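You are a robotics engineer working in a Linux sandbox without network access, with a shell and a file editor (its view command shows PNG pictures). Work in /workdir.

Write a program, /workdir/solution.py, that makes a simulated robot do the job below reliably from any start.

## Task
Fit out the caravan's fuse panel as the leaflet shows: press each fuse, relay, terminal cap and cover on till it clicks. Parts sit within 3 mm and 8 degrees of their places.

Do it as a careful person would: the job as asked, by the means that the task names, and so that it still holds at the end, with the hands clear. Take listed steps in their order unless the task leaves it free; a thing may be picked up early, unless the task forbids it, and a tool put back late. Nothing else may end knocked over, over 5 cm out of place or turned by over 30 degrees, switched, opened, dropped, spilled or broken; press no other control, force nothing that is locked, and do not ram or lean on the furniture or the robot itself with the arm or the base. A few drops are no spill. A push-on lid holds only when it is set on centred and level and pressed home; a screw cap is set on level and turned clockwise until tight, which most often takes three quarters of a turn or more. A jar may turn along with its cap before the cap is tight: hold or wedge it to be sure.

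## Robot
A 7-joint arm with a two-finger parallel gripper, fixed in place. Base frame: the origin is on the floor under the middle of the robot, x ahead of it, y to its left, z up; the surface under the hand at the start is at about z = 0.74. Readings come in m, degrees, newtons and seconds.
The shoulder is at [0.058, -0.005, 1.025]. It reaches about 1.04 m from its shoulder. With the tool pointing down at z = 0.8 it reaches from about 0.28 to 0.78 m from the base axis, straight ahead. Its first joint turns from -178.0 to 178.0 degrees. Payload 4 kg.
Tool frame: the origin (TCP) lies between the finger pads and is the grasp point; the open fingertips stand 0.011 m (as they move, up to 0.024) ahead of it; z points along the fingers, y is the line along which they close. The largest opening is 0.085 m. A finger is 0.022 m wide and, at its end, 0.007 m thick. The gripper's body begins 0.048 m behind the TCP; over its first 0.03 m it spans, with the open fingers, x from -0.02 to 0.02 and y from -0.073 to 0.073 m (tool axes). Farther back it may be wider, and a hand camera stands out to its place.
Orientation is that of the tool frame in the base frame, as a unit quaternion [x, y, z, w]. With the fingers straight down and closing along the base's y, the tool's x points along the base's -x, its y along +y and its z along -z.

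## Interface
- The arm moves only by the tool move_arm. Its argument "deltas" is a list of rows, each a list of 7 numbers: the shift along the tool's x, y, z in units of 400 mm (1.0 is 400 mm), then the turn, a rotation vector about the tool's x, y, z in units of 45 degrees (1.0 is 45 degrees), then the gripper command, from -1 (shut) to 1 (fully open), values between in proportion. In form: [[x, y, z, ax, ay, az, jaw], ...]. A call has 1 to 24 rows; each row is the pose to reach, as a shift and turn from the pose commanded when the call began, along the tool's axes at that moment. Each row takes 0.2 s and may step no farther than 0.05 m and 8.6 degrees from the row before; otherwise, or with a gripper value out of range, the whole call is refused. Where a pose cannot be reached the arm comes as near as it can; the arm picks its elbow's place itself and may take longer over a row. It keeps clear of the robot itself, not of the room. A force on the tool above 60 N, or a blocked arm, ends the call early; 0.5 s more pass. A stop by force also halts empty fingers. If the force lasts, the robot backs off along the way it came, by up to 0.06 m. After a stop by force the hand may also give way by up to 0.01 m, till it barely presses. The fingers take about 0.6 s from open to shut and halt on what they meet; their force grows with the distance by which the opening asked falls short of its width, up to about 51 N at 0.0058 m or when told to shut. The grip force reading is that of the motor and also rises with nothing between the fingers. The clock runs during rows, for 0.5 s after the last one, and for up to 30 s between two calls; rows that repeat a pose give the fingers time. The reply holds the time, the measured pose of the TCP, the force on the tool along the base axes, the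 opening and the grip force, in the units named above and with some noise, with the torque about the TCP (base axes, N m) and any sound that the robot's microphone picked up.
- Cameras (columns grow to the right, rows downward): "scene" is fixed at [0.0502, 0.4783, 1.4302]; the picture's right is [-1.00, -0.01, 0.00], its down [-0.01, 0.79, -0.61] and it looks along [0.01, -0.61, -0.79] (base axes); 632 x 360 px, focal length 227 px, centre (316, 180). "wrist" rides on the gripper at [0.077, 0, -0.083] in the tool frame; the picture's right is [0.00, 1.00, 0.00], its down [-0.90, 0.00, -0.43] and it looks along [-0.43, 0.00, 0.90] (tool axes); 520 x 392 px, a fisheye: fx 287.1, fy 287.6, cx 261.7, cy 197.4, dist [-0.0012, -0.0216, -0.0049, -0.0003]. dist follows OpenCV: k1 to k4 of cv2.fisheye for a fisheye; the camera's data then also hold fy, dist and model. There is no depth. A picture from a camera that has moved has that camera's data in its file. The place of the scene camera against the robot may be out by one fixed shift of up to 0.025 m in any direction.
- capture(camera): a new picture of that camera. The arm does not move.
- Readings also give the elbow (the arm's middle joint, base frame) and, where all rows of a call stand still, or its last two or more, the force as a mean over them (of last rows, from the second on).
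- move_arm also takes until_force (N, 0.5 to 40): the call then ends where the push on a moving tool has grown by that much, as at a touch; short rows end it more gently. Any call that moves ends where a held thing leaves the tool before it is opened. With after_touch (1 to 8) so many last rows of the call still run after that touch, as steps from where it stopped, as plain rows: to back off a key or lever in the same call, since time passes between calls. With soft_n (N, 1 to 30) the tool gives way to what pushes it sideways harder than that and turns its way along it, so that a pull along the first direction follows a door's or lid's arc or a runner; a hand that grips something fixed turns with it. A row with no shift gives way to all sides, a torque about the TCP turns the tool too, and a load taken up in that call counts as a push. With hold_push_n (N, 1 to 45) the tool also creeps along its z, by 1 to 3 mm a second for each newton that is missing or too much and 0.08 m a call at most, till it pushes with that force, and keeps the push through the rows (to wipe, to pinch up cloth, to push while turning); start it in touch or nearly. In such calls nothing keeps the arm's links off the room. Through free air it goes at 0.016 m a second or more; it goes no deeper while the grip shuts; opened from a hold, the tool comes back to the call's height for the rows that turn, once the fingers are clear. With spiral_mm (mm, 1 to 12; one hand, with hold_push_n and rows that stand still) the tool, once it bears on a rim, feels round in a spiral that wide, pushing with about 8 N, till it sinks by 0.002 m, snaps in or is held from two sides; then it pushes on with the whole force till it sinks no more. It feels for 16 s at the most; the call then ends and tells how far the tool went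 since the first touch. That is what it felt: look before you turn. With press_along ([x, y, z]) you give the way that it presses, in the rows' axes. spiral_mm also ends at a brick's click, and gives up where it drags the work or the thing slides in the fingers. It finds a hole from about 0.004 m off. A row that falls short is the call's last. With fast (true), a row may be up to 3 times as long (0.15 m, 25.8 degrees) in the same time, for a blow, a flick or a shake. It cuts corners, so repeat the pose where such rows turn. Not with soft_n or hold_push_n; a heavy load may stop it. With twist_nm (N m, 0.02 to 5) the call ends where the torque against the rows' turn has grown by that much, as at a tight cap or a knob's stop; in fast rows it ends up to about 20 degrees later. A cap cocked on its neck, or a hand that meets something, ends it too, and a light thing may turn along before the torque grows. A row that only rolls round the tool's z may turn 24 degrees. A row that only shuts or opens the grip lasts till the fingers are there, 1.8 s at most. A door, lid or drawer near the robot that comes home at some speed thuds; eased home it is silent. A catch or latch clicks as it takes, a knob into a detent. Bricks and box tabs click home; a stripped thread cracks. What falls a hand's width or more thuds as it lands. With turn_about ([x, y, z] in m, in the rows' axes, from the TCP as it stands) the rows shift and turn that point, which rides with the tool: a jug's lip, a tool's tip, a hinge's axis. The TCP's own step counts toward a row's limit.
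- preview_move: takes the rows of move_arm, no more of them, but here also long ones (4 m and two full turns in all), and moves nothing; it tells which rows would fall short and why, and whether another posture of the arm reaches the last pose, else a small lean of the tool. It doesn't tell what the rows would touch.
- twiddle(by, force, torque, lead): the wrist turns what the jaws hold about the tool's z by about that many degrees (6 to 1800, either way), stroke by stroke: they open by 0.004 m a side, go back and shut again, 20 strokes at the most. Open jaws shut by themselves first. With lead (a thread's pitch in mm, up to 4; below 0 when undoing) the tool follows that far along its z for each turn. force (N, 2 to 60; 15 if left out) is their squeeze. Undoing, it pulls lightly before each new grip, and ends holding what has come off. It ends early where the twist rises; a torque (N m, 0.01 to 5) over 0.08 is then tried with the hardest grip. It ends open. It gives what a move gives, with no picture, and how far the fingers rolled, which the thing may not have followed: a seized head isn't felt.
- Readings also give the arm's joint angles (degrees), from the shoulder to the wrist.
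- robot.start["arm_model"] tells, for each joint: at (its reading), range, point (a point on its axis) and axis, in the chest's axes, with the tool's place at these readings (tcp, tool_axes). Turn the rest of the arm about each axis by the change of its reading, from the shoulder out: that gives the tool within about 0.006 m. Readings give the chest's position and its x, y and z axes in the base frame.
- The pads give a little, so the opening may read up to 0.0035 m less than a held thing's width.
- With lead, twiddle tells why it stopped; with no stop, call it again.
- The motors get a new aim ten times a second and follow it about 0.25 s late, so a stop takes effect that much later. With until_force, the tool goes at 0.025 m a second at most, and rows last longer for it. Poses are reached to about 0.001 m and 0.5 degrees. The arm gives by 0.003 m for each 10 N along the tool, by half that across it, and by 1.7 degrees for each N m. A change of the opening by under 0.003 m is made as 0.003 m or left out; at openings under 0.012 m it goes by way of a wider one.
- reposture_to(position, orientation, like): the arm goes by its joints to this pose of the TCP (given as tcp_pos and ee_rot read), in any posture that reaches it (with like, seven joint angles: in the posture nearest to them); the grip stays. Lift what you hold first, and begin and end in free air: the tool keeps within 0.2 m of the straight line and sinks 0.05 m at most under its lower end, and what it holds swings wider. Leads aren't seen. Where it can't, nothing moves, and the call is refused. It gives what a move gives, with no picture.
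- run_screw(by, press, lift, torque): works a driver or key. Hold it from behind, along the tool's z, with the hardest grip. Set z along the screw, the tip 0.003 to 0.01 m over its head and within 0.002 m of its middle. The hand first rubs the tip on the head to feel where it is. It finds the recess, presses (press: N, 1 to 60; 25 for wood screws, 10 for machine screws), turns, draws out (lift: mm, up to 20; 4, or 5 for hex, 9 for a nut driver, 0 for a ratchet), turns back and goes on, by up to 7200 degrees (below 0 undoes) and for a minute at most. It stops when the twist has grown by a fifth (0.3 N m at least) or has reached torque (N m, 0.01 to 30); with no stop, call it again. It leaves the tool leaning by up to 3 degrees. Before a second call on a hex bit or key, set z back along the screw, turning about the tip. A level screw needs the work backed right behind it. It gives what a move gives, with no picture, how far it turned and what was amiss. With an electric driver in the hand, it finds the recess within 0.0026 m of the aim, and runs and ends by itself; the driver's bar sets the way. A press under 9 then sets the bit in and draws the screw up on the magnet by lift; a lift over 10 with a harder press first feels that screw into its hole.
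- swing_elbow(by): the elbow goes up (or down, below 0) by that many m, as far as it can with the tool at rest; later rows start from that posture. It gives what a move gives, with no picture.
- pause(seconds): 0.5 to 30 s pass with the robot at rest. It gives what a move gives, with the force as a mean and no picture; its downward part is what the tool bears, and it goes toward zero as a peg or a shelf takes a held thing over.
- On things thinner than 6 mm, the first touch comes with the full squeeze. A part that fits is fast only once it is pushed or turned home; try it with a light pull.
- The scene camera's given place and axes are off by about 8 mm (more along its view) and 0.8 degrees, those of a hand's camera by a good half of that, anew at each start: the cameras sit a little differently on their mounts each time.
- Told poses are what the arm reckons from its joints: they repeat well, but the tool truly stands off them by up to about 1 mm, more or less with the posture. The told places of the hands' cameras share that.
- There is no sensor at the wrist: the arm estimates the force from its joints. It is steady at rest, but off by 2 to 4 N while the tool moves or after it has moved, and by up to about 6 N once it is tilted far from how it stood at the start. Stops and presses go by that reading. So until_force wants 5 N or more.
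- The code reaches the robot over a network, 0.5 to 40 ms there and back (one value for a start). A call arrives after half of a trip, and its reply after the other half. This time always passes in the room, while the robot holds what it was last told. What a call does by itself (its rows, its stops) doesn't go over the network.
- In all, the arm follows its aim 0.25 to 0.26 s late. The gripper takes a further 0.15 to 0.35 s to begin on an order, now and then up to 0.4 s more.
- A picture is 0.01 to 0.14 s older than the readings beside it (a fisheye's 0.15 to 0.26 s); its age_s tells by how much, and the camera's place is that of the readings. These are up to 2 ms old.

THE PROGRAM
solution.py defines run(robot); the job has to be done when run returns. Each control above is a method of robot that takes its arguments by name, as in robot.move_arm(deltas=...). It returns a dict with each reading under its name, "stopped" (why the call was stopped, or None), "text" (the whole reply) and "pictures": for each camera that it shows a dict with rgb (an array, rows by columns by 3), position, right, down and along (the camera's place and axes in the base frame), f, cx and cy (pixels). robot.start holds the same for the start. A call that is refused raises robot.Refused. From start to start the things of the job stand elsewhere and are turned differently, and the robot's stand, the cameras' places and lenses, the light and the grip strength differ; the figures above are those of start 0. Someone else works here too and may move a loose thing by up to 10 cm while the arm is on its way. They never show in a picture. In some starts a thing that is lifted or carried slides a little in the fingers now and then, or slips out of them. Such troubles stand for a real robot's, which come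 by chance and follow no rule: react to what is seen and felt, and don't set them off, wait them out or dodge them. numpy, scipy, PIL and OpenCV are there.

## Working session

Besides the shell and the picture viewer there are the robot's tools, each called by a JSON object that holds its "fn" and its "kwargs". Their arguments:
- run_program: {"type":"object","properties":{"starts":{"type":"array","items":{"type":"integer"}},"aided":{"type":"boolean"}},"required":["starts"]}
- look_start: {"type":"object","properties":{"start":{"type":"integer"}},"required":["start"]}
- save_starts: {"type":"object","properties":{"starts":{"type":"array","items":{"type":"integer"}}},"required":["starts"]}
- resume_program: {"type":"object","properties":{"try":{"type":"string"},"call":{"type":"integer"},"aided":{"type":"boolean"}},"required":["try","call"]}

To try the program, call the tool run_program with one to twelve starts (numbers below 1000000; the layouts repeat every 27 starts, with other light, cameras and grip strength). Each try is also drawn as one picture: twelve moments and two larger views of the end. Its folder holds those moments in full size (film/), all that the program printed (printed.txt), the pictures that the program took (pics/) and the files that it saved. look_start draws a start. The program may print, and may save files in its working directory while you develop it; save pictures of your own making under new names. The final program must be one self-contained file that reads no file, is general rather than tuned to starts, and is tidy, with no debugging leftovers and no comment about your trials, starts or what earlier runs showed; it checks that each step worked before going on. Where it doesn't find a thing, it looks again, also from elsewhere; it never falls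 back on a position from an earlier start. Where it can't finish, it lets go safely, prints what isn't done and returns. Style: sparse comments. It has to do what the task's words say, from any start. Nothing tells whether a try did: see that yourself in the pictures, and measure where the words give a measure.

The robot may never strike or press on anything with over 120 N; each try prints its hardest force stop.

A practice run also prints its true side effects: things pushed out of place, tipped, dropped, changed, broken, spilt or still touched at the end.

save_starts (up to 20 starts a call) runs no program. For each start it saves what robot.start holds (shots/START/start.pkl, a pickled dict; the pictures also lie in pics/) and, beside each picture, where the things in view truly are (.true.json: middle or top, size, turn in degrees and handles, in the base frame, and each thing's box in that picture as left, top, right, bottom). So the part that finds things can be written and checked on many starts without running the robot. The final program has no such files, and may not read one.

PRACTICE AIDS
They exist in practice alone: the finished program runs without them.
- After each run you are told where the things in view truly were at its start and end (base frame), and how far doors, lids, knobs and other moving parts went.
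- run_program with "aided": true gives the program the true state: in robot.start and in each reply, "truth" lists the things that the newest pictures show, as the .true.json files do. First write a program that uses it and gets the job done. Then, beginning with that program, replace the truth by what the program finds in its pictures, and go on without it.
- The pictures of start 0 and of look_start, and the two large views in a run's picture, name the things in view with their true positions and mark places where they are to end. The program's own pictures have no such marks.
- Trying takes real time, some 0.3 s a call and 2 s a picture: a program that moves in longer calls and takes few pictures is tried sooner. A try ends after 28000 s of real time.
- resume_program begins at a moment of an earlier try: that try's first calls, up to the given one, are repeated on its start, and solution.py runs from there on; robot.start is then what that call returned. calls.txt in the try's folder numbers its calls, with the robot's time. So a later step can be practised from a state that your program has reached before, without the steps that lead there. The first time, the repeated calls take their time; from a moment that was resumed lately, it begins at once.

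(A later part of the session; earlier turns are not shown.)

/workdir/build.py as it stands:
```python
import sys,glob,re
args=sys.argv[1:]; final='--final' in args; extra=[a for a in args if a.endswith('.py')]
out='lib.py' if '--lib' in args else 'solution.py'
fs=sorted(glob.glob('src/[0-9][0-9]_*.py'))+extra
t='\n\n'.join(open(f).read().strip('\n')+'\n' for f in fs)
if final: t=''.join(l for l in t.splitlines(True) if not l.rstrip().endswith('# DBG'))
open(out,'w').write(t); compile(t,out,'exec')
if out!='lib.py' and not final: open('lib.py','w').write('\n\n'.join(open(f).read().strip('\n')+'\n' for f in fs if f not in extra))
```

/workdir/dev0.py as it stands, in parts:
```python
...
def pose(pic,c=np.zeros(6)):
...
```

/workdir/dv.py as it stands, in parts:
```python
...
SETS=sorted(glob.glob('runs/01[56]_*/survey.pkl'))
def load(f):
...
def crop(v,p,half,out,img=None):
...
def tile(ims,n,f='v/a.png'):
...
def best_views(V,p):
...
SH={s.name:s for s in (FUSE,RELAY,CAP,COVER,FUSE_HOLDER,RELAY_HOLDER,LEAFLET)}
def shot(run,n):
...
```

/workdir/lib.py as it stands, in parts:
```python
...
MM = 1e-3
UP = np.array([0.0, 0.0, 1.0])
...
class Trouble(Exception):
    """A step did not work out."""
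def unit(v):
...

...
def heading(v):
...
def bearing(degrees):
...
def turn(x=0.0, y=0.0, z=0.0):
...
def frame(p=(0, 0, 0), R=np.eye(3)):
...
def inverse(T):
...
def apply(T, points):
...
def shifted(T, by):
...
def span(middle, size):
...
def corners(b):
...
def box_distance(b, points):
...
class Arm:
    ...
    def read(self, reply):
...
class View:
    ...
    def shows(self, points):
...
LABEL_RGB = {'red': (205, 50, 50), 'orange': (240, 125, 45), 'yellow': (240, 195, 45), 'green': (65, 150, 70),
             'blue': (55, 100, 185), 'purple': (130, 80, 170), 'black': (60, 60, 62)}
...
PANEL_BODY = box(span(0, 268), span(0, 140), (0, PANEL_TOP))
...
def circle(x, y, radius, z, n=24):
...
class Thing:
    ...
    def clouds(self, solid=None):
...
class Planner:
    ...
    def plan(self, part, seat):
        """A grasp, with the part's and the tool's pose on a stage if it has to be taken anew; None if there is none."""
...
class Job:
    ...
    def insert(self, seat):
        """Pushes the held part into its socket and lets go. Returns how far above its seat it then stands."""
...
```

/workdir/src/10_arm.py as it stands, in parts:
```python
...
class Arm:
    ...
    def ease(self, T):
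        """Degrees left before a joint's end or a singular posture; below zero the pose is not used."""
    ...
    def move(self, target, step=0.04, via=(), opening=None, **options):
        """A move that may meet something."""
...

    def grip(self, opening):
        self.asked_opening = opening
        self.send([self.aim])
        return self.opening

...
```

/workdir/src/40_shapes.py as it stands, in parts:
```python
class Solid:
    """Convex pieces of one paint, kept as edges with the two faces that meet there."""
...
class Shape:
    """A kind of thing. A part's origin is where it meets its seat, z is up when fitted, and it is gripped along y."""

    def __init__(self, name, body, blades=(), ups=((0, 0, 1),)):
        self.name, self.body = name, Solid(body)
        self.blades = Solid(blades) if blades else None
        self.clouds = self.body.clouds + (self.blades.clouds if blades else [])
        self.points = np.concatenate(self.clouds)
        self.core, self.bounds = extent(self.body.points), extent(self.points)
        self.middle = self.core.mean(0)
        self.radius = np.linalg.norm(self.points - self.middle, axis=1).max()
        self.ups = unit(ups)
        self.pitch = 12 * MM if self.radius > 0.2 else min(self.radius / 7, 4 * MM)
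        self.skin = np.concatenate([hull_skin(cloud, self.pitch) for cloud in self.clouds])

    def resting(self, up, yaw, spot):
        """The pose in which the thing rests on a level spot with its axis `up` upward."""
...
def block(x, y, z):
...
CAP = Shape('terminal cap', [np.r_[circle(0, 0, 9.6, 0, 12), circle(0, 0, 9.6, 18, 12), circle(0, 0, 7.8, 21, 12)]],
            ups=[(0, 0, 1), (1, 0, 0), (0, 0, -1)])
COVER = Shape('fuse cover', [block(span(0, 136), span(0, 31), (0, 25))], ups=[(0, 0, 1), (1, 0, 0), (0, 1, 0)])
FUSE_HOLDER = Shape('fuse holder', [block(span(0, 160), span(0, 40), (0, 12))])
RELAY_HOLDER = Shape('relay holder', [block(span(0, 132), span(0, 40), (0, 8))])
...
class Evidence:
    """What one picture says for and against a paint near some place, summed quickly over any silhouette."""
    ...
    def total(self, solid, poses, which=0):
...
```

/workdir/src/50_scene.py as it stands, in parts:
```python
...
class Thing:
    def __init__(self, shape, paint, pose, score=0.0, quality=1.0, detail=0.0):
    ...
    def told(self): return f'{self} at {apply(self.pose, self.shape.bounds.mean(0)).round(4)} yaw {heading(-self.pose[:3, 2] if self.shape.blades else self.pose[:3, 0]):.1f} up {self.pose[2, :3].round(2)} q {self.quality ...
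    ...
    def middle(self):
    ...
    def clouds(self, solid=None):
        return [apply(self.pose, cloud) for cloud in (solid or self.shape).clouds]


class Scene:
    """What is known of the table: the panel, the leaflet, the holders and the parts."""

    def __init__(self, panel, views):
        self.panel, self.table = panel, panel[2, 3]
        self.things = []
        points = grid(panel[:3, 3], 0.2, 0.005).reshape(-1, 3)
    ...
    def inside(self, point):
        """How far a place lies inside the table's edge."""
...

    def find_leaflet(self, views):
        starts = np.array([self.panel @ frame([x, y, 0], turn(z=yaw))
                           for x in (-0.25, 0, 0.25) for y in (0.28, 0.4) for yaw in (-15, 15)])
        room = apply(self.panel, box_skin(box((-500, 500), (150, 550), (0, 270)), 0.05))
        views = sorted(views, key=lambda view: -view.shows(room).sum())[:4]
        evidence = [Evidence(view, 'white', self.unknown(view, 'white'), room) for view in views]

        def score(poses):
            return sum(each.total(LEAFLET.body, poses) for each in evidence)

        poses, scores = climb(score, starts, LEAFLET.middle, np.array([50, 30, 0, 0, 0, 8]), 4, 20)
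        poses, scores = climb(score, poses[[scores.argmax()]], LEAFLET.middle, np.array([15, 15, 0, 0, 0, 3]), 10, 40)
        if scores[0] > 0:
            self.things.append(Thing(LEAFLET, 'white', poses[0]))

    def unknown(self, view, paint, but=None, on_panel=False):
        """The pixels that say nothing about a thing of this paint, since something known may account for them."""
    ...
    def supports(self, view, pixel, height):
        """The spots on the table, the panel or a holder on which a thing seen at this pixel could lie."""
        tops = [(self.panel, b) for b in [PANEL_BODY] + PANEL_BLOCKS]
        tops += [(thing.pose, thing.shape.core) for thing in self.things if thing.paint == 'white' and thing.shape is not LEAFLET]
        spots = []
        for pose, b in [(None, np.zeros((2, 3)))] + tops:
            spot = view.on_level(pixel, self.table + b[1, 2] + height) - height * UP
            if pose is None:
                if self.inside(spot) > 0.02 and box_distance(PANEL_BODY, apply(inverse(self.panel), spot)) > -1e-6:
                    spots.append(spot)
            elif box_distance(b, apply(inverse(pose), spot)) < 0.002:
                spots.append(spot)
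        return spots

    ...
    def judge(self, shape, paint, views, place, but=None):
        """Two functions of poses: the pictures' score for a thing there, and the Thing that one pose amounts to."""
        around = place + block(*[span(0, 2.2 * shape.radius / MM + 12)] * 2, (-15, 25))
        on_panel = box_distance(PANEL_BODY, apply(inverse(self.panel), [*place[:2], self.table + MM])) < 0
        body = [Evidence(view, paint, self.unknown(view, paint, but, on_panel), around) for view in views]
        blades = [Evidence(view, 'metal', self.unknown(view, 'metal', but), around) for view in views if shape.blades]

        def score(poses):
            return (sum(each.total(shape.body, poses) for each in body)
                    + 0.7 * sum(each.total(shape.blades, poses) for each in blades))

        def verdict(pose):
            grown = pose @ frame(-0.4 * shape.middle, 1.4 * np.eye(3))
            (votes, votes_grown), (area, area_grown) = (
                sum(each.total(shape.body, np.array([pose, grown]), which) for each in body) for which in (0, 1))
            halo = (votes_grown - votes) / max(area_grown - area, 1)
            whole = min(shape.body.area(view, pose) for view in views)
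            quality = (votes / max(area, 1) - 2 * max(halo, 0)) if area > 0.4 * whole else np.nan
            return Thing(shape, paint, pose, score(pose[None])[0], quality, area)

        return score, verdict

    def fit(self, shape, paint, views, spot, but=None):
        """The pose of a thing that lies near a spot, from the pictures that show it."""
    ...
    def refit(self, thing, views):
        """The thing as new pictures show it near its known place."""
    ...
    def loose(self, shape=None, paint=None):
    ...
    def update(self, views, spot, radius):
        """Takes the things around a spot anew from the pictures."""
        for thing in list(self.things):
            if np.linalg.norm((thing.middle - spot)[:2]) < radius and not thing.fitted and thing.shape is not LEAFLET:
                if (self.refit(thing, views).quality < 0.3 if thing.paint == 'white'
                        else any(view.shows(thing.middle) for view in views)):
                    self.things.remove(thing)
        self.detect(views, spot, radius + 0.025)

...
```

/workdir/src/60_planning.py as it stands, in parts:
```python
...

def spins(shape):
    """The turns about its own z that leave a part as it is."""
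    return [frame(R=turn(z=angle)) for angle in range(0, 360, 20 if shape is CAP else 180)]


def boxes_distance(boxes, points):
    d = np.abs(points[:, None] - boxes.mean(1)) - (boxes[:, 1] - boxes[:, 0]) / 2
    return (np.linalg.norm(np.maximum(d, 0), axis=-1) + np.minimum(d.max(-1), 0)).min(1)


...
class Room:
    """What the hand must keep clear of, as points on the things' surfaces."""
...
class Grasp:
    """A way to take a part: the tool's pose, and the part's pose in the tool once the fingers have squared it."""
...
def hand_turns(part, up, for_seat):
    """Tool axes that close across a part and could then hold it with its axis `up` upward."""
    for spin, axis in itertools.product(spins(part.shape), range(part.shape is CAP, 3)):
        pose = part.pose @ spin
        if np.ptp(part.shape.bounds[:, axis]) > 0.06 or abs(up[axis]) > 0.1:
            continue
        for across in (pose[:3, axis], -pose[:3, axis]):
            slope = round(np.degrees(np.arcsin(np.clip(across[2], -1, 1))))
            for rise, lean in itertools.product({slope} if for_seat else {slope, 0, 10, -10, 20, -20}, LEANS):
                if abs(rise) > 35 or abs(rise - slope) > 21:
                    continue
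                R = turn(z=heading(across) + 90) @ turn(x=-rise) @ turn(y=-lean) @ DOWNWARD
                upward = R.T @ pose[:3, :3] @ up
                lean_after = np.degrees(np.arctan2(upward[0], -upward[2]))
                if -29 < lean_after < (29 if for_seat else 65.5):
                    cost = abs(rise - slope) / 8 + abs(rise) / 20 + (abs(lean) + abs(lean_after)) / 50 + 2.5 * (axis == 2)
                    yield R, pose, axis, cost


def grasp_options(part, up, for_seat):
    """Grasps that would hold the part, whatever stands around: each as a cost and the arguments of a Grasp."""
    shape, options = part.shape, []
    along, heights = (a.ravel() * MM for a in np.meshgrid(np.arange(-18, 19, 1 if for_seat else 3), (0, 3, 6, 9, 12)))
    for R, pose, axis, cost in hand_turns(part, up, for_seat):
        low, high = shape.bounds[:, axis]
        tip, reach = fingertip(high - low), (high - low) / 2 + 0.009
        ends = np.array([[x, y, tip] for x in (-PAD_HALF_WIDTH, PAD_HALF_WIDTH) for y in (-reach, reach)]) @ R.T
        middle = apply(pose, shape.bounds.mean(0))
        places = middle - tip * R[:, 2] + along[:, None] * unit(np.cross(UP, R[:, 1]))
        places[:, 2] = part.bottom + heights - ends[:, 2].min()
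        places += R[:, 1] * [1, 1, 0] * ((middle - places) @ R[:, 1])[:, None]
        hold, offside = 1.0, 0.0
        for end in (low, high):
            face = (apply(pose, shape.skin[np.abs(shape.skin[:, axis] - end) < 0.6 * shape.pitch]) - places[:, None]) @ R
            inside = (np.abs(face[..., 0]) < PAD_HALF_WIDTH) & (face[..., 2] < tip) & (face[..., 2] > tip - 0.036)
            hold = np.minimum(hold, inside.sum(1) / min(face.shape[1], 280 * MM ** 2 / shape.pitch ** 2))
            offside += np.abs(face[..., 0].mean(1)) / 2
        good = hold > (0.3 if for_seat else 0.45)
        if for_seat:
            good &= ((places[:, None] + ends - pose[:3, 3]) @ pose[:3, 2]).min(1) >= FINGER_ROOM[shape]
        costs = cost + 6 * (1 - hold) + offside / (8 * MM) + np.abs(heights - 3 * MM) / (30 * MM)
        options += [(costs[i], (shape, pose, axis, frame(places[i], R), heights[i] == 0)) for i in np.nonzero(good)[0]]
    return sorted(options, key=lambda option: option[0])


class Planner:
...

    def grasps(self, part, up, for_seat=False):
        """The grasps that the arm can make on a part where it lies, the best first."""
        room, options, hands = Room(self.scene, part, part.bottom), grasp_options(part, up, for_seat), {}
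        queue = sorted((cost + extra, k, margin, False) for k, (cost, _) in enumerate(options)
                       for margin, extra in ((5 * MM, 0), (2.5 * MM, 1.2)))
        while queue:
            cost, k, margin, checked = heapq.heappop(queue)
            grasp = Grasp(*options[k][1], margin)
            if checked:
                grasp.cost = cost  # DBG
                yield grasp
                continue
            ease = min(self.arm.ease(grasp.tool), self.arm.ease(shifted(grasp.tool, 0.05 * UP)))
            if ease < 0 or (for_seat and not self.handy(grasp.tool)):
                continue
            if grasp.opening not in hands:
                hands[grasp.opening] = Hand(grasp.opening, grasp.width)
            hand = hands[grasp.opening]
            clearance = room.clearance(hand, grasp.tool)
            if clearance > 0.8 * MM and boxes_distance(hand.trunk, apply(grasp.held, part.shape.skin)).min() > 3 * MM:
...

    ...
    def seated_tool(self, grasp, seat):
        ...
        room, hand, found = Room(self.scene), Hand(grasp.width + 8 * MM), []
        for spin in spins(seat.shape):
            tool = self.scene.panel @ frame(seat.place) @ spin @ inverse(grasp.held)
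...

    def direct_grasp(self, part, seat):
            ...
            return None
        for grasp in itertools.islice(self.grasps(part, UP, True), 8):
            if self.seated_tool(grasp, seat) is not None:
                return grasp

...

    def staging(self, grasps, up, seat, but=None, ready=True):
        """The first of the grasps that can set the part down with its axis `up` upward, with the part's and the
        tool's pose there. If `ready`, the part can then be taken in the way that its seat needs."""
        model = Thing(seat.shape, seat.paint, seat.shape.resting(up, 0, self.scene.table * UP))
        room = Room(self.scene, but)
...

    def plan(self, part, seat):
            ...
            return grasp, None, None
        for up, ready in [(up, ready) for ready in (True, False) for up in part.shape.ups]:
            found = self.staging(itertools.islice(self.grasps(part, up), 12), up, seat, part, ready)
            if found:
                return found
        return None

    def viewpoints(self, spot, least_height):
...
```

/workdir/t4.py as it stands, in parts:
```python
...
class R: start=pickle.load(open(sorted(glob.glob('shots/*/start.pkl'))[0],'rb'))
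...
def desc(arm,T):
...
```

View /workdir/v/a.png

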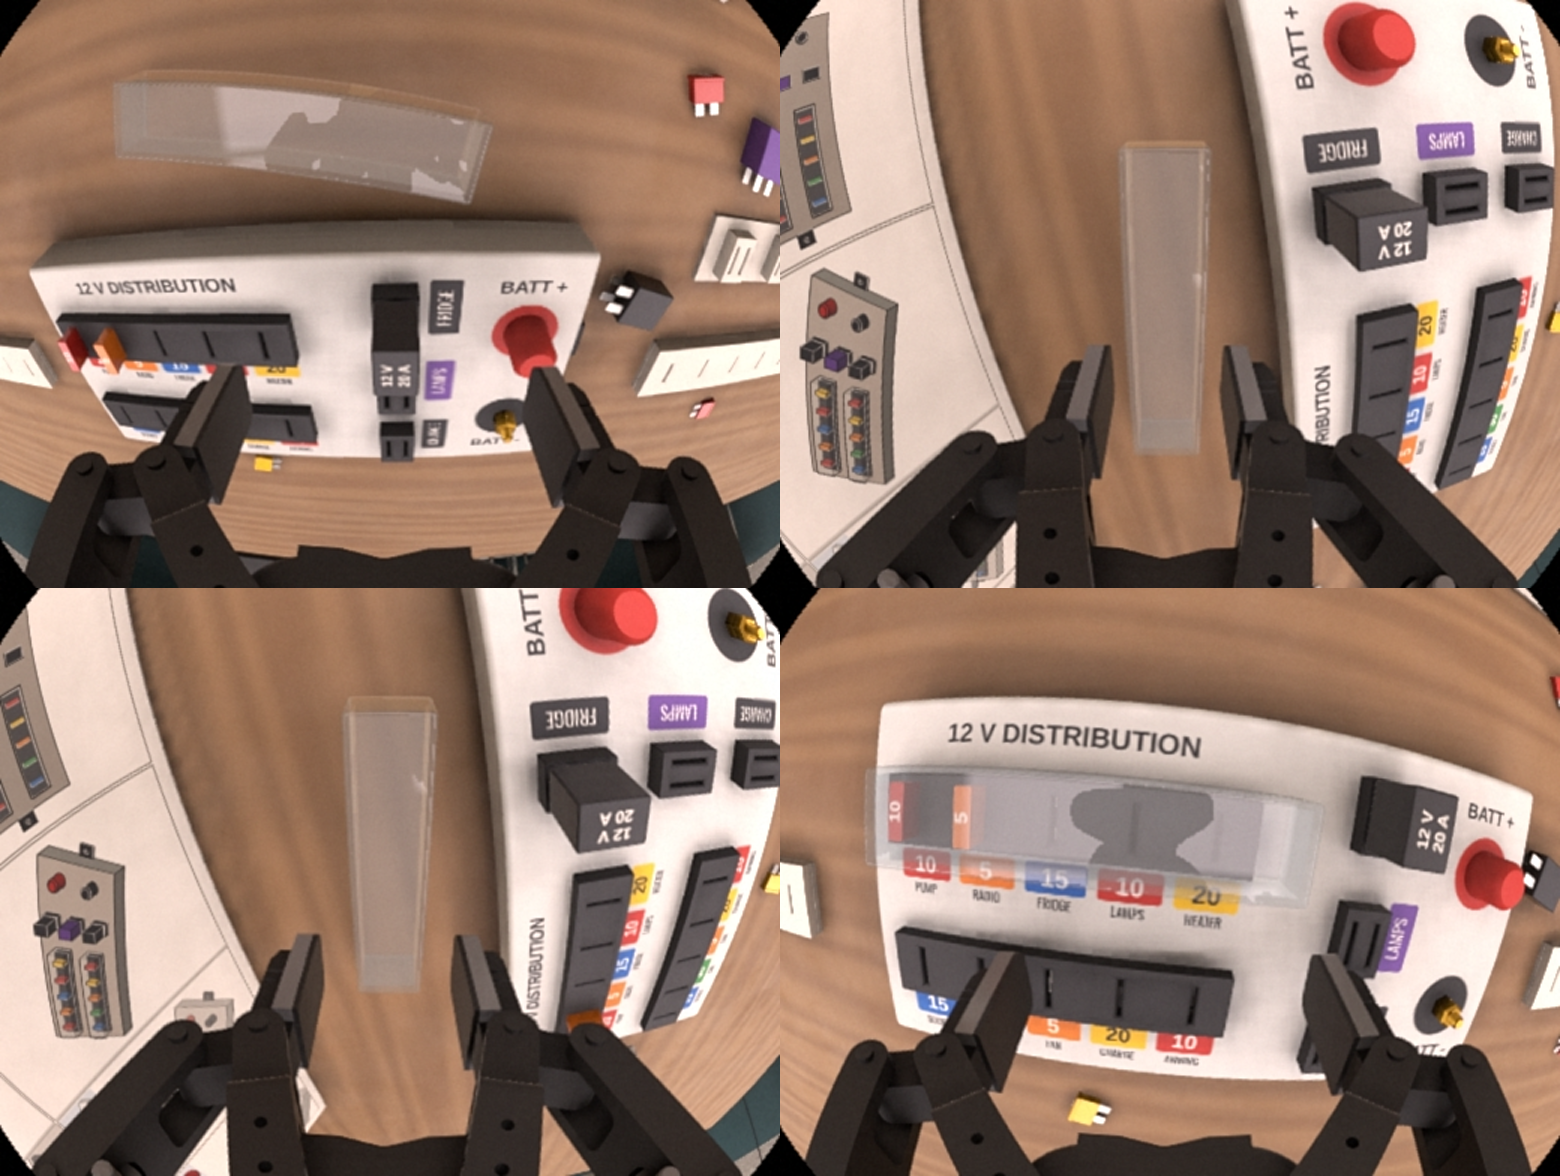

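```bash
cd /workdir && python3 - <<'E'
import re
p='src/40_shapes.py'; t=open(p).read()
t=t.replace("""    def __init__(self, name, body, blades=(), ups=((0, 0, 1),)):
        self.name, self.body = name, Solid(body)
""","""    def __init__(self, name, body, blades=(), ups=((0, 0, 1),), opaque=None):
        self.name, self.body, self.opaque = name, Solid(body), Solid(opaque or body)
""")
t=t.replace("ups=[(0, 0, 1), (1, 0, 0), (0, 1, 0)])\nFUSE_HOLDER","ups=[(0, 0, 1), (1, 0, 0), (0, 1, 0), (0, 0, -1)],\n              opaque=[block(span(0, 136), span(0, 31), (23, 25))])\nFUSE_HOLDER")
open(p,'w').write(t)
p='src/50_scene.py'; t=open(p).read()
t=t.replace("each.total(shape.body,","each.total(shape.opaque,").replace("whole = min(shape.body.area","whole = min(shape.opaque.area")
t=t.replace("grown = pose @ frame(-0.4 * shape.middle, 1.4 * np.eye(3))","grown = pose @ frame(-0.4 * shape.opaque.points.mean(0), 1.4 * np.eye(3))")
open(p,'w').write(t)
E
python3 build.py --lib; cat t3.py; cat t4.py; python3 - <<'E'
from dv import *
for run,pairs in (('017_start0',[(39,40,41),(45,46,47),(48,49,50),(55,56,57),(61,62,63)]),):
  for a,b,c in pairs:
    (v1,S),(v2,_),(v3,_)=shot(run,a),shot(run,b),shot(run,c)
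    cv=min(S.loose(COVER),key=lambda t:np.linalg.norm(t.middle-v1.eye)); S.things.remove(cv)
    t=S.fit(COVER,'clear',[v1,v2],np.array([*cv.middle[:2],S.table])); print(t.told()); S.things.append(t)
    r=S.refit(t,[v3]); print('    ',r.told(),(r.middle-t.middle).round(4)/MM)
E
```

```text
from dv import *
from e7 import over
def compare(sc,th):
    used=set(); errs=[]
    for t in sc.things:
        c=apply(t.pose,t.shape.bounds.mean(0)); nm=t.shape.name if t.paint in('white','clear') else str(t)
        cand=[(np.linalg.norm(c-k['centre']),i) for i,k in enumerate(th) if k['name'].endswith(nm)]
        d,i=min(cand) if cand else (9,None)
        if d>0.03: print('  EXTRA',t,c.round(3),round(t.quality,2),round(t.detail)); continue
        used.add(i); k=th[i]
        dy=wrap(heading(-t.pose[:3,2])-k['yaw']) if t.shape.blades else 0 if t.shape is CAP else wrap(heading(t.pose[:3,0])-k['yaw'],180)
        up=t.pose[2,:3]; okup=abs(up[0])>0.95 if t.shape.blades else up[2]>0.95
        if np.linalg.norm((c-k['centre'])[:2 if t.paint=='white' else 3])>0.002 or abs(dy)>5 or not okup or t.quality<0.6: print('  off',t,((c-k['centre'])/MM).round(1),round(dy,1),up.round(2),'tilt',k['tilt'],'q',round(t.quality,2),round(t.detail))
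    for i,k in enumerate(th):
        if i not in used: print('  MISSED',k['name'],k['centre'])
if __name__=='__main__':
    for f in (SETS if len(sys.argv)<2 else [SETS[int(i)] for i in sys.argv[1:]]):
        V,pan,th=load(f); t=time.time(); sc=Scene(pan,V); t1=time.time(); sc.detect(V); print(f,len(sc.things),round(t1-t,1),round(time.time()-t1,1)); compare(sc,th)
        pickle.dump([(t.shape.name,t.paint,t.pose) for t in sc.things],open(f.replace('survey','things'),'wb'))
    ims=[]
    for j in (1,7,10,11,3,2):
        v=V[j]; ims.append(over(v,[(t.shape,t.pose) for t in sc.things if t.shape is LEAFLET or v.shows(t.middle)],v.on_level(v.centre,0.74),260,650)[80:570])
    tile(ims,3)
from dv import *
import lib
class R: start=pickle.load(open(sorted(glob.glob('shots/*/start.pkl'))[0],'rb'))
SH={s.name:s for s in (FUSE,RELAY,CAP,COVER,FUSE_HOLDER,RELAY_HOLDER,LEAFLET)}
def desc(arm,T):
    sw,tw=swing_and_twist(T[:3,:3]); u=T[2,:3]
    return f'r{np.hypot(*T[:2,3]):.2f} az{heading(T[:3,3]):.0f} z{T[2,3]:.4f} roll{arm.roll(T):.0f} lean{np.degrees(np.arctan2(u[0],-u[2])):.0f} rise{np.degrees(np.arcsin(u[1])):.0f}'
_l=lib.log; lib.log=lambda *a:None
for f in (SETS if len(sys.argv)<2 else [SETS[int(i)] for i in sys.argv[1:]]):
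    V,pan,th=load(f); sc=Scene(pan,V); sc.things=[Thing(SH[n],p,T) for n,p,T in pickle.load(open(f.replace('survey','things'),'rb'))]
    arm=Arm(R); P=Planner(arm,sc); print(f)
    for seat in SEATS:
        c=[t for t in sc.things if t.shape is seat.shape and t.paint==seat.paint and not t.fitted]
        t0=time.time(); part=c[0]; pl=P.plan(part,seat)
        if pl is None: print('  NONE',seat.name,part.middle.round(3),apply(inverse(pan),part.middle).round(3),round(time.time()-t0,1))
        else:
            g,st,tool=pl; msg=f'  {part} c{g.cost:.1f} ax{g.axis} o{(g.opening-g.width)/MM:.0f} {desc(arm,g.tool)}'
            try:
                arm.aim=shifted(g.tool,0.03*UP); arm.opening=g.width
                if st is not None:
                    part.pose=st; rt=P.route(shifted(tool,0.02*UP),g.width,g.load); msg+=f' -> {desc(arm,tool)} n{len(rt)} h{max(T[2,3] for T in rt):.2f}'
                    g=P.direct_grasp(part,seat); msg+=f' | {desc(arm,g.tool)} c{g.cost:.1f}' if g else ' | NO SECOND'
                    arm.aim=shifted(g.tool,0.03*UP)
                sc.things.remove(part); tl=P.seated_tool(g,seat); rt=P.route(shifted(tl,(seat.mouth+0.01)*UP),g.width,g.load); sc.things.append(part)
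                msg+=f' => {desc(arm,tl)} n{len(rt)} h{max(T[2,3] for T in rt):.2f}'
            except Trouble as e: msg+=' TROUBLE '+str(e)
            if len(sys.argv)>1 or (pl[0].cost>5 and st is not None) or 'NO SEC' in msg or 'TROUBLE' in msg: print(msg,round(time.time()-t0,1))
        part.pose=pan@frame(seat.place); part.fitted=True
clear fuse cover at [ 0.6659 -0.0167  0.7525] yaw 78.1 up [0. 0. 1.] q 0.93 n 29001
     clear fuse cover at [ 0.6665 -0.0154  0.7525] yaw 78.1 up [0. 0. 1.] q 0.96 n 9871 [0.6 1.3 0. ]
clear fuse cover at [ 0.6662 -0.0163  0.7525] yaw 78.4 up [0. 0. 1.] q 0.93 n 28865
     clear fuse cover at [ 0.6667 -0.0151  0.7525] yaw 78.3 up [0. 0. 1.] q 0.93 n 10223 [0.5 1.2 0. ]
clear fuse cover at [ 0.6659 -0.016   0.7525] yaw 78.2 up [0. 0. 1.] q 0.96 n 29051
     clear fuse cover at [ 0.6656 -0.015   0.7525] yaw 78.2 up [0. 0. 1.] q 0.94 n 10323 [-0.3  1.   0. ]
clear fuse cover at [0.7002 0.3858 0.7525] yaw 15.9 up [0. 0. 1.] q 0.94 n 28757
     clear fuse cover at [0.7002 0.3856 0.7525] yaw 15.8 up [0. 0. 1.] q 0.97 n 9015 [-0.  -0.1  0. ]
clear fuse cover at [0.7012 0.3846 0.7525] yaw 16.2 up [0. 0. 1.] q 0.95 n 28605
     clear fuse cover at [0.7005 0.3845 0.7525] yaw 16.3 up [0. 0. 1.] q 0.97 n 10175 [-0.7 -0.1  0. ]
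```

```bash
cd /workdir && sed -i 's/; msg+=f. -> {desc(arm,tool)} n{len(rt)} h{max(T\[2,3\] for T in rt):.2f}./; msg+=f" -> {desc(arm,tool)} h{rt[2][2,3]:.2f}"/; s/msg+=f. => {desc(arm,tl)} n{len(rt)} h{max(T\[2,3\] for T in rt):.2f}./msg+=f" => {desc(arm,tl)} h{rt[2][2,3]:.2f}"/' t4.py && sed -i '/^    ims=\[\]/,$d' t3.py && (timeout 560 python3 t3.py 0 1 2 3 4 5 6 > o1.txt 2>&1 & timeout 560 python3 t3.py 7 8 9 10 11 12 13 > o2.txt 2>&1; wait); grep -hv "seen\|rejected" o1.txt o2.txt
```

```text
runs/015_start5/survey.pkl 21 0.6 5.0
  off white leaflet [ 2.7 -1.4 -0.5] 0.5 [0. 0. 1.] tilt 0 q 1.0 0
runs/015_start7/survey.pkl 21 0.3 4.8
  off white leaflet [ 2.3  0.7 -0.5] 0.6 [0. 0. 1.] tilt 0 q 1.0 0
  off red terminal cap [ 1.9  0.8 -0.5] 0 [0. 0. 1.] tilt 0 q 0.97 620
  off orange fuse [ 2.8  0.9 -0.4] -3.8 [1.   0.   0.05] tilt 87 q 0.89 242
  off green fuse [-0.5  2.1 -0.4] 2.1 [1.   0.   0.05] tilt 87 q 0.87 414
  off blue fuse [ 2.   0.4 -0.4] -0.4 [1.   0.   0.05] tilt 87 q 0.85 285
  off purple relay [1.6 2.  0. ] -1.0 [1. 0. 0.] tilt 90 q 0.92 2176
  off black relay [ 2.7 -1.   0. ] 2.5 [1. 0. 0.] tilt 90 q 0.71 794
runs/016_start27/survey.pkl 21 0.4 5.4
  off white leaflet [ 2.2  0.5 -0.5] -0.0 [0. 0. 1.] tilt 0 q 1.0 0
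runs/016_start28/survey.pkl 21 0.4 5.3
  off white leaflet [ 2.4 -1.3 -0.5] -0.2 [0. 0. 1.] tilt 0 q 1.0 0
  off clear fuse cover [0.2 1.9 0.5] 0.5 [0. 0. 1.] tilt 0 q 0.95 5217
  off red fuse [0.2 0.6 2.9] -1.1 [ 1.   -0.04  0.  ] tilt 87 q 0.83 728
  off red fuse [ 1.4  1.4 -0.4] 0.1 [1.   0.   0.05] tilt 87 q 0.83 473
  off orange fuse [-1.4  2.5  3.7] -1.1 [0.99 0.04 0.16] tilt 87 q 0.84 840
  off yellow fuse [ 1.   1.9 -0.4] 2.2 [1.   0.   0.05] tilt 87 q 0.76 378
  off black relay [0.5 2.4 0. ] -1.8 [1. 0. 0.] tilt 90 q 0.75 977
runs/016_start29/survey.pkl 21 0.3 5.0
  EXTRA white leaflet [ 0.732 -0.54   0.872] 1.0 0
  EXTRA white fuse holder [ 0.679 -0.134  0.746] 0.89 10882
  off blue fuse [ 1.   1.9 -0.4] -0.4 [1.   0.   0.05] tilt 87 q 0.82 414
runs/016_start30/survey.pkl 21 0.3 5.1
  EXTRA white relay holder [ 0.61  -0.229  0.744] 0.8 7870
  off clear fuse cover [-1.8 -1.1  0.5] -0.4 [0. 0. 1.] tilt 0 q 0.91 4574
runs/016_start31/survey.pkl 21 0.4 5.8
  EXTRA white leaflet [ 0.849 -0.101  0.872] 1.0 0
  off black relay [ 1.  -1.9  0. ] 0.8 [1. 0. 0.] tilt 90 q 0.82 1020
runs/016_start33/survey.pkl 21 0.6 5.1
  off clear fuse cover [-2.1 -0.2  0.5] -0.1 [0. 0. 1.] tilt 0 q 0.93 4953
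  off green fuse [ 0.5  1.7 -1.4] -178.0 [1.   0.   0.05] tilt 97 q 0.88 514
runs/016_start35/survey.pkl 21 0.3 5.3
  off white leaflet [ 0.9 -2.1 -0.5] 0.4 [0. 0. 1.] tilt 0 q 1.0 0
runs/016_start36/survey.pkl 21 0.4 5.2
  off white leaflet [ 2.   1.3 -0.5] 0.1 [0. 0. 1.] tilt 0 q 1.0 0
  off white fuse holder [ 1.9 -0.8  0. ] 0.1 [0. 0. 1.] tilt 0 q 0.88 12551
  off red fuse [ 1.5 -1.9 -0.4] -0.1 [1.   0.   0.05] tilt 87 q 0.84 638
  off orange fuse [ 1.8 -1.2 -0.4] 0.6 [1.   0.   0.05] tilt 87 q 0.72 287
  off blue fuse [ 2.  -0.7 -0.4] -0.3 [1.   0.   0.05] tilt 87 q 0.89 714
  off purple relay [ 2.5 -0.6  0. ] 1.2 [1. 0. 0.] tilt 90 q 0.92 1480
  off black relay [3.2 0.1 0. ] -1.8 [1. 0. 0.] tilt 90 q 0.75 790
runs/016_start37/survey.pkl 21 0.4 6.1
  EXTRA white leaflet [ 0.84  -0.101  0.872] 1.0 0
  EXTRA white fuse holder [0.524 0.285 0.746] 0.86 9071
  EXTRA white relay holder [ 0.609 -0.28   0.744] 0.79 8193
  off black relay [-1.8 -2.5  0. ] 0.7 [1. 0. 0.] tilt 90 q 0.81 812
runs/016_start38/survey.pkl 21 0.3 5.7
  off red fuse [-0.4 -0.  -2.4] 37.0 [1.   0.   0.05] tilt 79 q 0.74 328
  off green fuse [-0.1  2.2 -0.4] 1.2 [1.   0.   0.05] tilt 87 q 0.9 415
runs/016_start39/survey.pkl 21 0.4 5.7
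  off white leaflet [ 2.1 -0.4 -0.5] 0.3 [0. 0. 1.] tilt 0 q 1.0 0
  off red fuse [ 2.1 -0.5 -0.4] -0.4 [1.   0.   0.05] tilt 87 q 0.93 636
  off orange fuse [ 1.6 -1.1 -0.4] -1.1 [1.   0.   0.05] tilt 87 q 0.81 336
  off purple relay [ 0.5 -1.4  2.6] -157.8 [ 0.95 -0.21 -0.24] tilt 103 q 0.91 1276
  off black relay [ 2.1 -2.1  0. ] 2.1 [1. 0. 0.] tilt 90 q 0.81 2726
runs/016_start40/survey.pkl 21 0.4 5.6
  EXTRA white leaflet [0.796 0.045 0.872] 1.0 0
  EXTRA white fuse holder [0.525 0.335 0.746] 0.91 9220
  EXTRA white relay holder [ 0.611 -0.23   0.744] 0.75 8248
  off clear fuse cover [-2.4 -1.6  0.5] 0.1 [0. 0. 1.] tilt 0 q 0.91 3335
  off orange fuse [ 2.5 -1.3 -0.4] 2.6 [1.   0.   0.05] tilt 87 q 0.88 253
  off purple relay [ 1.5 -2.   0. ] 1.0 [1. 0. 0.] tilt 90 q 0.87 1107
  off black relay [ 0.4 -2.1  0. ] 0.4 [1. 0. 0.] tilt 90 q 0.74 1568
```

```bash
cd /workdir && (timeout 570 python3 t4.py > o1.txt 2>&1); cat o1.txt | cut -c1-230
```

```text
runs/015_start5/survey.pkl
  clear fuse cover c7.2 ax1 o10 r0.90 az-27 z0.7728 roll73 lean24 rise20 -> r0.48 az-35 z0.7741 roll92 lean24 rise0 h0.87 | r0.48 az-34 z0.7726 roll-90 lean0 rise0 c0.4 => r0.58 az-34 z0.8009 roll-97 lean0 rise0 h0.83 1.8
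runs/015_start7/survey.pkl
  orange fuse c7.7 ax1 o10 r0.86 az-36 z0.7625 roll58 lean57 rise0 -> r0.40 az-1 z0.7625 roll92 lean57 rise-0 h0.80 | r0.40 az3 z0.7602 roll-93 lean65 rise0 c6.5 => r0.52 az-1 z0.8001 roll-89 lean-22 rise-0 h0.83 0.7
  red fuse c7.5 ax1 o10 r0.80 az16 z0.7661 roll70 lean12 rise0 -> r0.40 az-0 z0.7661 roll-90 lean12 rise-0 h0.81 | r0.40 az2 z0.7602 roll-93 lean65 rise0 c6.5 => r0.52 az-7 z0.8001 roll-82 lean-22 rise-0 h0.83 2.3
runs/016_start27/survey.pkl
runs/016_start28/survey.pkl
  NONE yellow fuse in place 4 of the front row [ 0.265 -0.863  0.743] [0.473 0.199 0.003] 0.2
runs/016_start29/survey.pkl
runs/016_start30/survey.pkl
  blue fuse c10.8 ax2 o10 r0.50 az39 z0.7643 roll-65 lean0 rise0 -> r0.41 az-2 z0.7653 roll-14 lean0 rise3 h0.80 | r0.42 az-5 z0.7602 roll80 lean65 rise0 c7.0 => r0.59 az9 z0.8001 roll-100 lean-22 rise-0 h0.83 2.6
Traceback (most recent call last):
  File "/workdir/t4.py", line 23, in <module>
    arm.aim=shifted(g.tool,0.03*UP)
                    ^^^^^^
AttributeError: 'NoneType' object has no attribute 'tool'
```

```bash
cd /workdir && python3 - <<'E'
t=open('t4.py').read()
t=t.replace("""                    arm.aim=shifted(g.tool,0.03*UP)
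                sc.things""","""                    if g is None: raise Trouble('parked; next plan '+str(P.plan(part,seat) is not None))
                    arm.aim=shifted(g.tool,0.03*UP)
                sc.things""")
t=t.replace("(pl[0].cost>5 and st is not None)","(pl[0].cost>7 and st is not None)")
open('t4.py','w').write(t)
E
(timeout 570 python3 t4.py 6 7 8 9 > o1.txt 2>&1 & timeout 570 python3 t4.py 10 11 12 13 > o2.txt 2>&1; wait); grep -h "survey\|NONE\|NO SEC\|TROUBLE\|Error\| c[7-9]\.. ax.*->\| c1.\.. ax.*->" o1.txt o2.txt | cut -c1-200
```

```text
runs/016_start31/survey.pkl
  NONE orange fuse in place 3 of the front row [0.772 0.17  0.743] [-0.17   0.223  0.003] 0.4
runs/016_start33/survey.pkl
  yellow fuse c7.0 ax2 o10 r0.56 az27 z0.7643 roll145 lean0 rise0 -> r0.43 az8 z0.7653 roll1 lean0 rise-3 h0.80 | r0.42 az11 z0.7602 roll-93 lean65 rise0 c6.5 => r0.58 az-1 z0.8001 roll-89 lean-22 ris
runs/016_start35/survey.pkl
  NONE orange fuse in place 2 of the back row [ 0.275 -0.586  0.743] [0.319 0.009 0.003] 0.9
  purple relay c6.0 ax2 o10 r0.87 az-66 z0.7652 roll8 lean36 rise0 -> r0.46 az-38 z0.7652 roll-91 lean36 rise0 h0.81 | NO SECOND TROUBLE parked; next plan True 3.1
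runs/016_start36/survey.pkl
runs/016_start37/survey.pkl
  orange fuse c7.5 ax1 o5 r0.84 az-32 z0.7667 roll32 lean24 rise0 -> r0.39 az2 z0.7667 roll-91 lean24 rise0 h0.80 | r0.40 az4 z0.7602 roll-93 lean65 rise0 c6.5 => r0.52 az4 z0.8001 roll-95 lean-22 ris
runs/016_start38/survey.pkl
runs/016_start39/survey.pkl
  NONE yellow fuse in place 4 of the front row [0.725 0.457 0.743] [-0.408  0.174  0.003] 0.2
runs/016_start40/survey.pkl
  blue fuse c8.7 ax2 o10 r0.65 az5 z0.7643 roll19 lean0 rise0 -> r0.40 az10 z0.7653 roll-13 lean-0 rise3 h0.85 | r0.39 az7 z0.7602 roll80 lean65 rise0 c7.0 => r0.59 az9 z0.8001 roll-100 lean-22 rise-0
```

```bash
cd /workdir && cat > e14.py <<'E'
from dv import *
import lib
lib.log=lambda *a:None
ims=[]
for i,p in ((3,[0.265,-0.863]),(6,[0.772,0.17]),(8,[0.275,-0.586]),(12,[0.725,0.457])):
    V,pan,th=load(SETS[i]); p=np.array([*p,0.743]); v=best_views(V,p)[0]
    things=[Thing(SH[n],c,T) for n,c,T in pickle.load(open(SETS[i].replace('survey','things'),'rb'))]
    t=min(things,key=lambda t:np.linalg.norm(t.middle-p)); print(t.told(), 'az',heading(p-[0.06,0,0]),'r',np.hypot(*p[:2]))
    ims.append(crop(v,p,90,400)[0])
    im=np.full((400,400,3),255,np.uint8); s=400/0.4
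    P=lambda q:np.round(np.c_[200-(q[:,1]-p[1])*s,200-(q[:,0]-p[0])*s]).astype(np.int32)
    cv2.fillConvexPoly(im,cv2.convexHull(P(apply(pan,corners(PANEL_BODY)))),(200,200,200))
    for t in things:
        for c in t.clouds(): cv2.fillConvexPoly(im,cv2.convexHull(P(c)),LABEL_RGB.get(t.paint,(170,170,200)))
    cv2.line(im,(200,200),tuple(P(np.array([[0.06,0]]))[0]),(0,0,0),1); ims.append(im)
tile(ims,4)
E
python3 e14.py
```

```text
yellow fuse at [ 0.2636 -0.8659  0.7426] yaw -123.6 up [1.   0.   0.05] q 1.00 n 0 az -76.63742483571207 r 0.9027701811646195
orange fuse at [0.7718 0.1666 0.7426] yaw -94.9 up [1.   0.   0.05] q 1.00 n 0 az 13.428756310810058 r 0.7904960467959343
orange fuse at [ 0.2714 -0.5862  0.7426] yaw -176.1 up [1.   0.   0.05] q 1.00 n 0 az -69.85220581642574 r 0.6473183142782227
yellow fuse at [0.7261 0.4534 0.7426] yaw -73.3 up [1.   0.   0.05] q 1.00 n 0 az 34.4975516889872 r 0.8570145856401745
```

View /workdir/v/a.png

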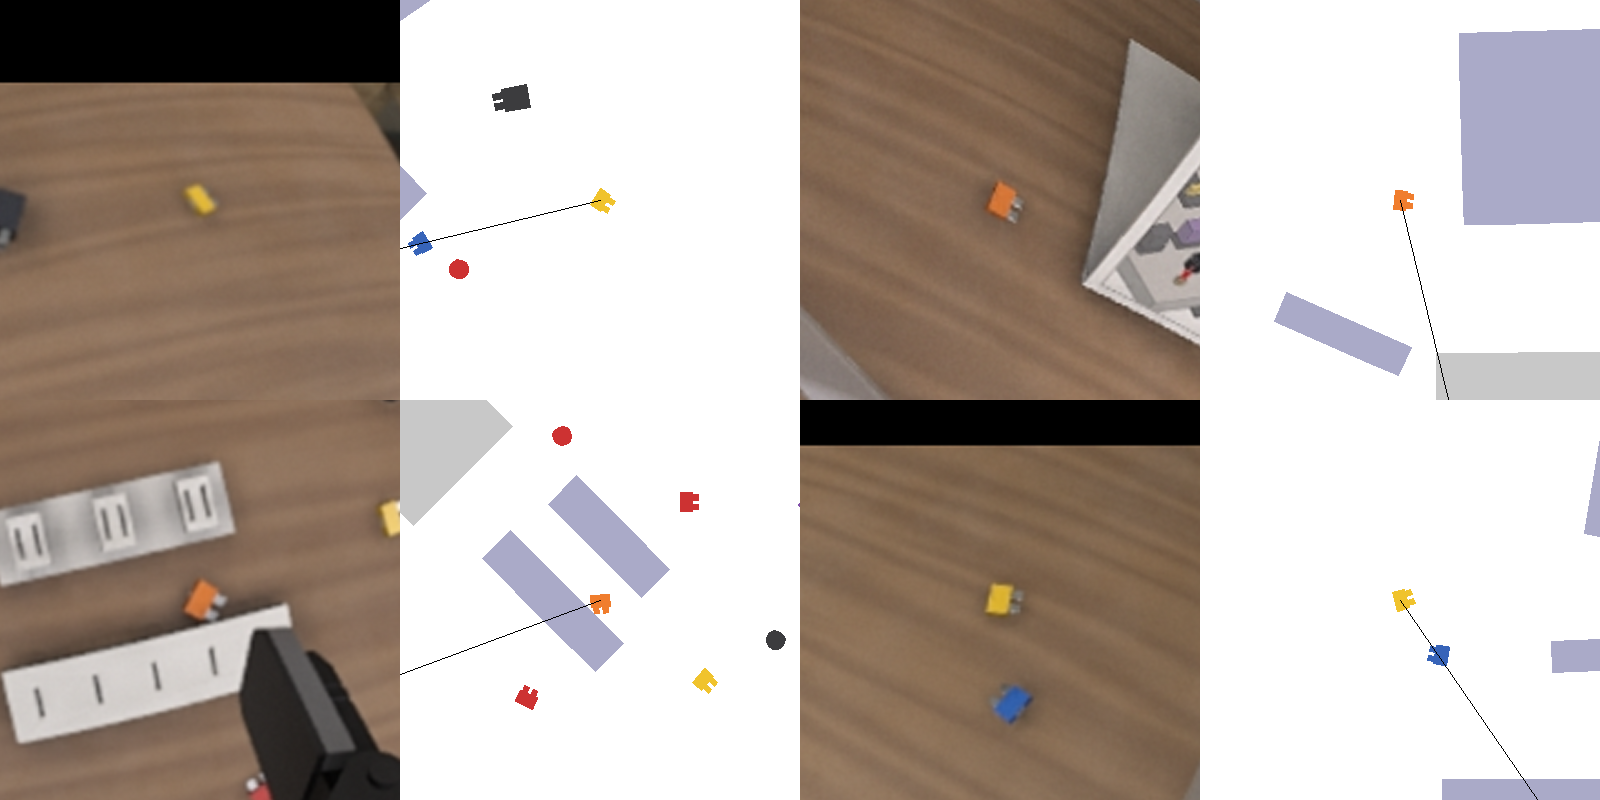

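```bash
cd /workdir
python3 - <<'E'
p='src/10_arm.py'; t=open(p).read()
t=t.replace("""    def grip(self, opening):""","""    def bear(self, pose, depth):
        \"\"\"Aims below a pose in the way that the arm's give turns into a plain downward push.\"\"\"
        outward = unit((pose[:3, 3] - self.shoulder) * [1, 1, 0])
        tilt = turn(*(0.058 * depth / MM * np.cross(UP, outward)))
        return self.move(frame(pose[:3, 3] - depth * (UP + 0.33 * outward), tilt @ pose[:3, :3]), 0.008)

    def grip(self, opening):""")
open(p,'w').write(t)

p='src/40_shapes.py'; t=open(p).read()
t=t.replace("""ups=((0, 0, 1),), opaque=None):
""","""ups=((0, 0, 1),), opaque=None, spin=180):
""")
t=t.replace("""        self.ups = unit(ups)
""","""        self.ups, self.round = unit(ups), spin < 180
        self.spins = [frame(R=turn(z=angle)) for angle in range(0, 360, spin)]  # the turns that leave it as it is
""")
t=t.replace("ups=[(0, 0, 1), (1, 0, 0), (0, 0, -1)])\nCOVER","ups=[(0, 0, 1), (1, 0, 0), (0, 0, -1)], spin=20)\nCOVER")
open(p,'w').write(t)

p='src/50_scene.py'; t=open(p).read()
t=t.replace("""        return [apply(self.pose, cloud) for cloud in (solid or self.shape).clouds]
""","""        return [apply(self.pose, cloud) for cloud in (solid or self.shape).clouds]

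    def as_lump(self):
        \"\"\"A round stand-in, which may be gripped from any side.\"\"\"
        points = apply(self.pose, self.shape.points)
        (x, y), radius = cv2.minEnclosingCircle((points[:, :2] / MM).astype(np.float32))
        disc = np.r_[circle(0, 0, radius, 0, 12), circle(0, 0, radius, np.ptp(points[:, 2]) / MM, 12)]
        return Thing(Shape('lump', [disc], spin=10), self.paint, frame([x * MM, y * MM, self.bottom]))
""")
t=t.replace("""                if (self.refit(thing, views).quality < 0.3 if thing.paint == 'white'
                        else any(view.shows(thing.middle) for view in views)):
                    self.things.remove(thing)
""","""                if thing.paint == 'white' or (thing.paint == 'clear' and self.over_panel(thing.middle)):
                    gone = self.refit(thing, views).quality < 0.3
                else:
                    gone = any(view.shows(thing.middle) for view in views)
                if gone:
                    self.things.remove(thing)
""")
t=t.replace("""        on_panel = box_distance(PANEL_BODY, apply(inverse(self.panel), [*place[:2], self.table + MM])) < 0
        body = [Evidence(view, paint, self.unknown(view, paint, but, on_panel), around) for view in views]""","""        body = [Evidence(view, paint, self.unknown(view, paint, but, self.over_panel(place)), around) for view in views]""")
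t=t.replace("""    def find_leaflet(self, views):""","""    def over_panel(self, point):
        return box_distance(PANEL_BODY, apply(inverse(self.panel), [*point[:2], self.table + MM])) < 0

    def find_leaflet(self, views):""")
t=t.replace("if self.inside(spot) > 0.02 and box_distance(PANEL_BODY, apply(inverse(self.panel), spot)) > -1e-6:","if self.inside(spot) > 0.02 and not self.over_panel(spot):")
open(p,'w').write(t)

p='src/60_planning.py'; t=open(p).read()
a=t.index("def spins(shape):"); b=t.index("def boxes_distance")
t=t[:a]+t[b:]
t=t.replace("spins(part.shape)","part.shape.spins").replace("spins(seat.shape)","seat.shape.spins")
t=t.replace("range(part.shape is CAP, 3)","range(part.shape.round, 3)")
t=t.replace("for across in (pose[:3, axis], -pose[:3, axis]):","for across in (pose[:3, axis], -pose[:3, axis])[:1 if part.shape.round and axis == 1 else 2]:")
t=t.replace('''def grasp_options(part, up, for_seat):
    """Grasps that would hold the part, whatever stands around: each as a cost and the arguments of a Grasp."""
''','''def grasp_options(part, up, for_seat, arm=None):
    """Grasps that would hold the part, whatever stands around: each as a cost and the arguments of a Grasp."""
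''')
t=t.replace("""        middle = apply(pose, shape.bounds.mean(0))
        places = middle""","""        middle = apply(pose, shape.bounds.mean(0))
        if arm and arm.ease(frame(middle - (tip + 0.004) * R[:, 2] - 0.015 * bearing(heading(middle)), R)) < -8:
            continue
        places = middle""")
t=t.replace("grasp_options(part, up, for_seat), {}","grasp_options(part, up, for_seat, self.arm), {}")
t=t.replace('''    def grasps(self, part, up, for_seat=False):
        """The grasps that the arm can make on a part where it lies, the best first."""
        room, options, hands = Room(self.scene, part, part.bottom),''','''    def grasps(self, part, up, but, for_seat=False):
        """The grasps that the arm can make on a part where it lies, the best first."""
        room, options, hands = Room(self.scene, but, part.bottom),''')
t=t.replace("self.grasps(part, UP, True)","self.grasps(part, UP, part, True)")
t=t.replace("def staging(self, grasps, up, seat, but=None, ready=True):","def staging(self, grasps, shape, up, seat, but=None, ready=True):")
t=t.replace("model = Thing(seat.shape, seat.paint, seat.shape.resting(up, 0, self.scene.table * UP))","model = Thing(shape, seat.paint, shape.resting(up, 0, self.scene.table * UP))")
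t=t.replace("""        for up, ready in [(up, ready) for ready in (True, False) for up in part.shape.ups]:
            found = self.staging(itertools.islice(self.grasps(part, up), 12), up, seat, part, ready)
            if found:
                return found
        return None
""","""        ways = [(part, up, ready) for ready in (True, False) for up in part.shape.ups]
        if part.shape.blades:
            ways.insert(len(part.shape.ups), (part.as_lump(), UP, False))
        for model, up, ready in ways:
            found = self.staging(itertools.islice(self.grasps(model, up, part), 12), model.shape, up, seat, part, ready)
            if found:
                return found
        return None
""")
open(p,'w').write(t)
t=open('t4.py').read()
t=t.replace("                if st is not None:\n","                if g.shape is not part.shape: raise Trouble('LUMP -> '+desc(arm,tool))\n                if st is not None:\n")
open('t4.py','w').write(t)
E
python3 build.py --lib; (timeout 570 python3 t4.py 3 6 5 > o1.txt 2>&1 & timeout 570 python3 t4.py 8 12 > o2.txt 2>&1; wait); grep -h "survey\|NONE\|NO SEC\|TROUBLE\|Error\| c[7-9]\.. ax.*->\| c1.\.. ax.*->" o1.txt o2.txt | cut -c1-200
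```

```text
runs/016_start28/survey.pkl
  yellow fuse c4.2 ax1 o10 r0.90 az-73 z0.7658 roll-13 lean36 rise0 TROUBLE LUMP -> r0.46 az-35 z0.7658 roll-91 lean36 rise0 0.5
runs/016_start31/survey.pkl
  orange fuse c3.4 ax1 o10 r0.79 az12 z0.7664 roll-63 lean24 rise0 TROUBLE LUMP -> r0.42 az6 z0.7664 roll-90 lean24 rise0 1.3
runs/016_start30/survey.pkl
  blue fuse c10.8 ax2 o10 r0.50 az39 z0.7643 roll-65 lean0 rise0 -> r0.41 az-2 z0.7653 roll-14 lean0 rise3 h0.80 | r0.42 az-5 z0.7602 roll80 lean65 rise0 c7.0 => r0.59 az9 z0.8001 roll-100 lean-22 ris
  red fuse c2.7 ax1 o10 r0.81 az-34 z0.7657 roll-23 lean12 rise0 TROUBLE LUMP -> r0.42 az6 z0.7657 roll-90 lean12 rise0 2.7
runs/016_start35/survey.pkl
  orange fuse c1.6 ax1 o10 r0.66 az-65 z0.7640 roll20 lean0 rise0 TROUBLE LUMP -> r0.49 az-29 z0.7640 roll-89 lean0 rise0 1.9
  purple relay c3.3 ax1 o10 r0.87 az-66 z0.7647 roll-31 lean36 rise0 TROUBLE LUMP -> r0.46 az-38 z0.7647 roll-91 lean36 rise0 2.2
runs/016_start39/survey.pkl
  yellow fuse c3.5 ax1 o10 r0.86 az32 z0.7664 roll-34 lean24 rise0 TROUBLE LUMP -> r0.44 az13 z0.7664 roll-78 lean24 rise0 0.6
```

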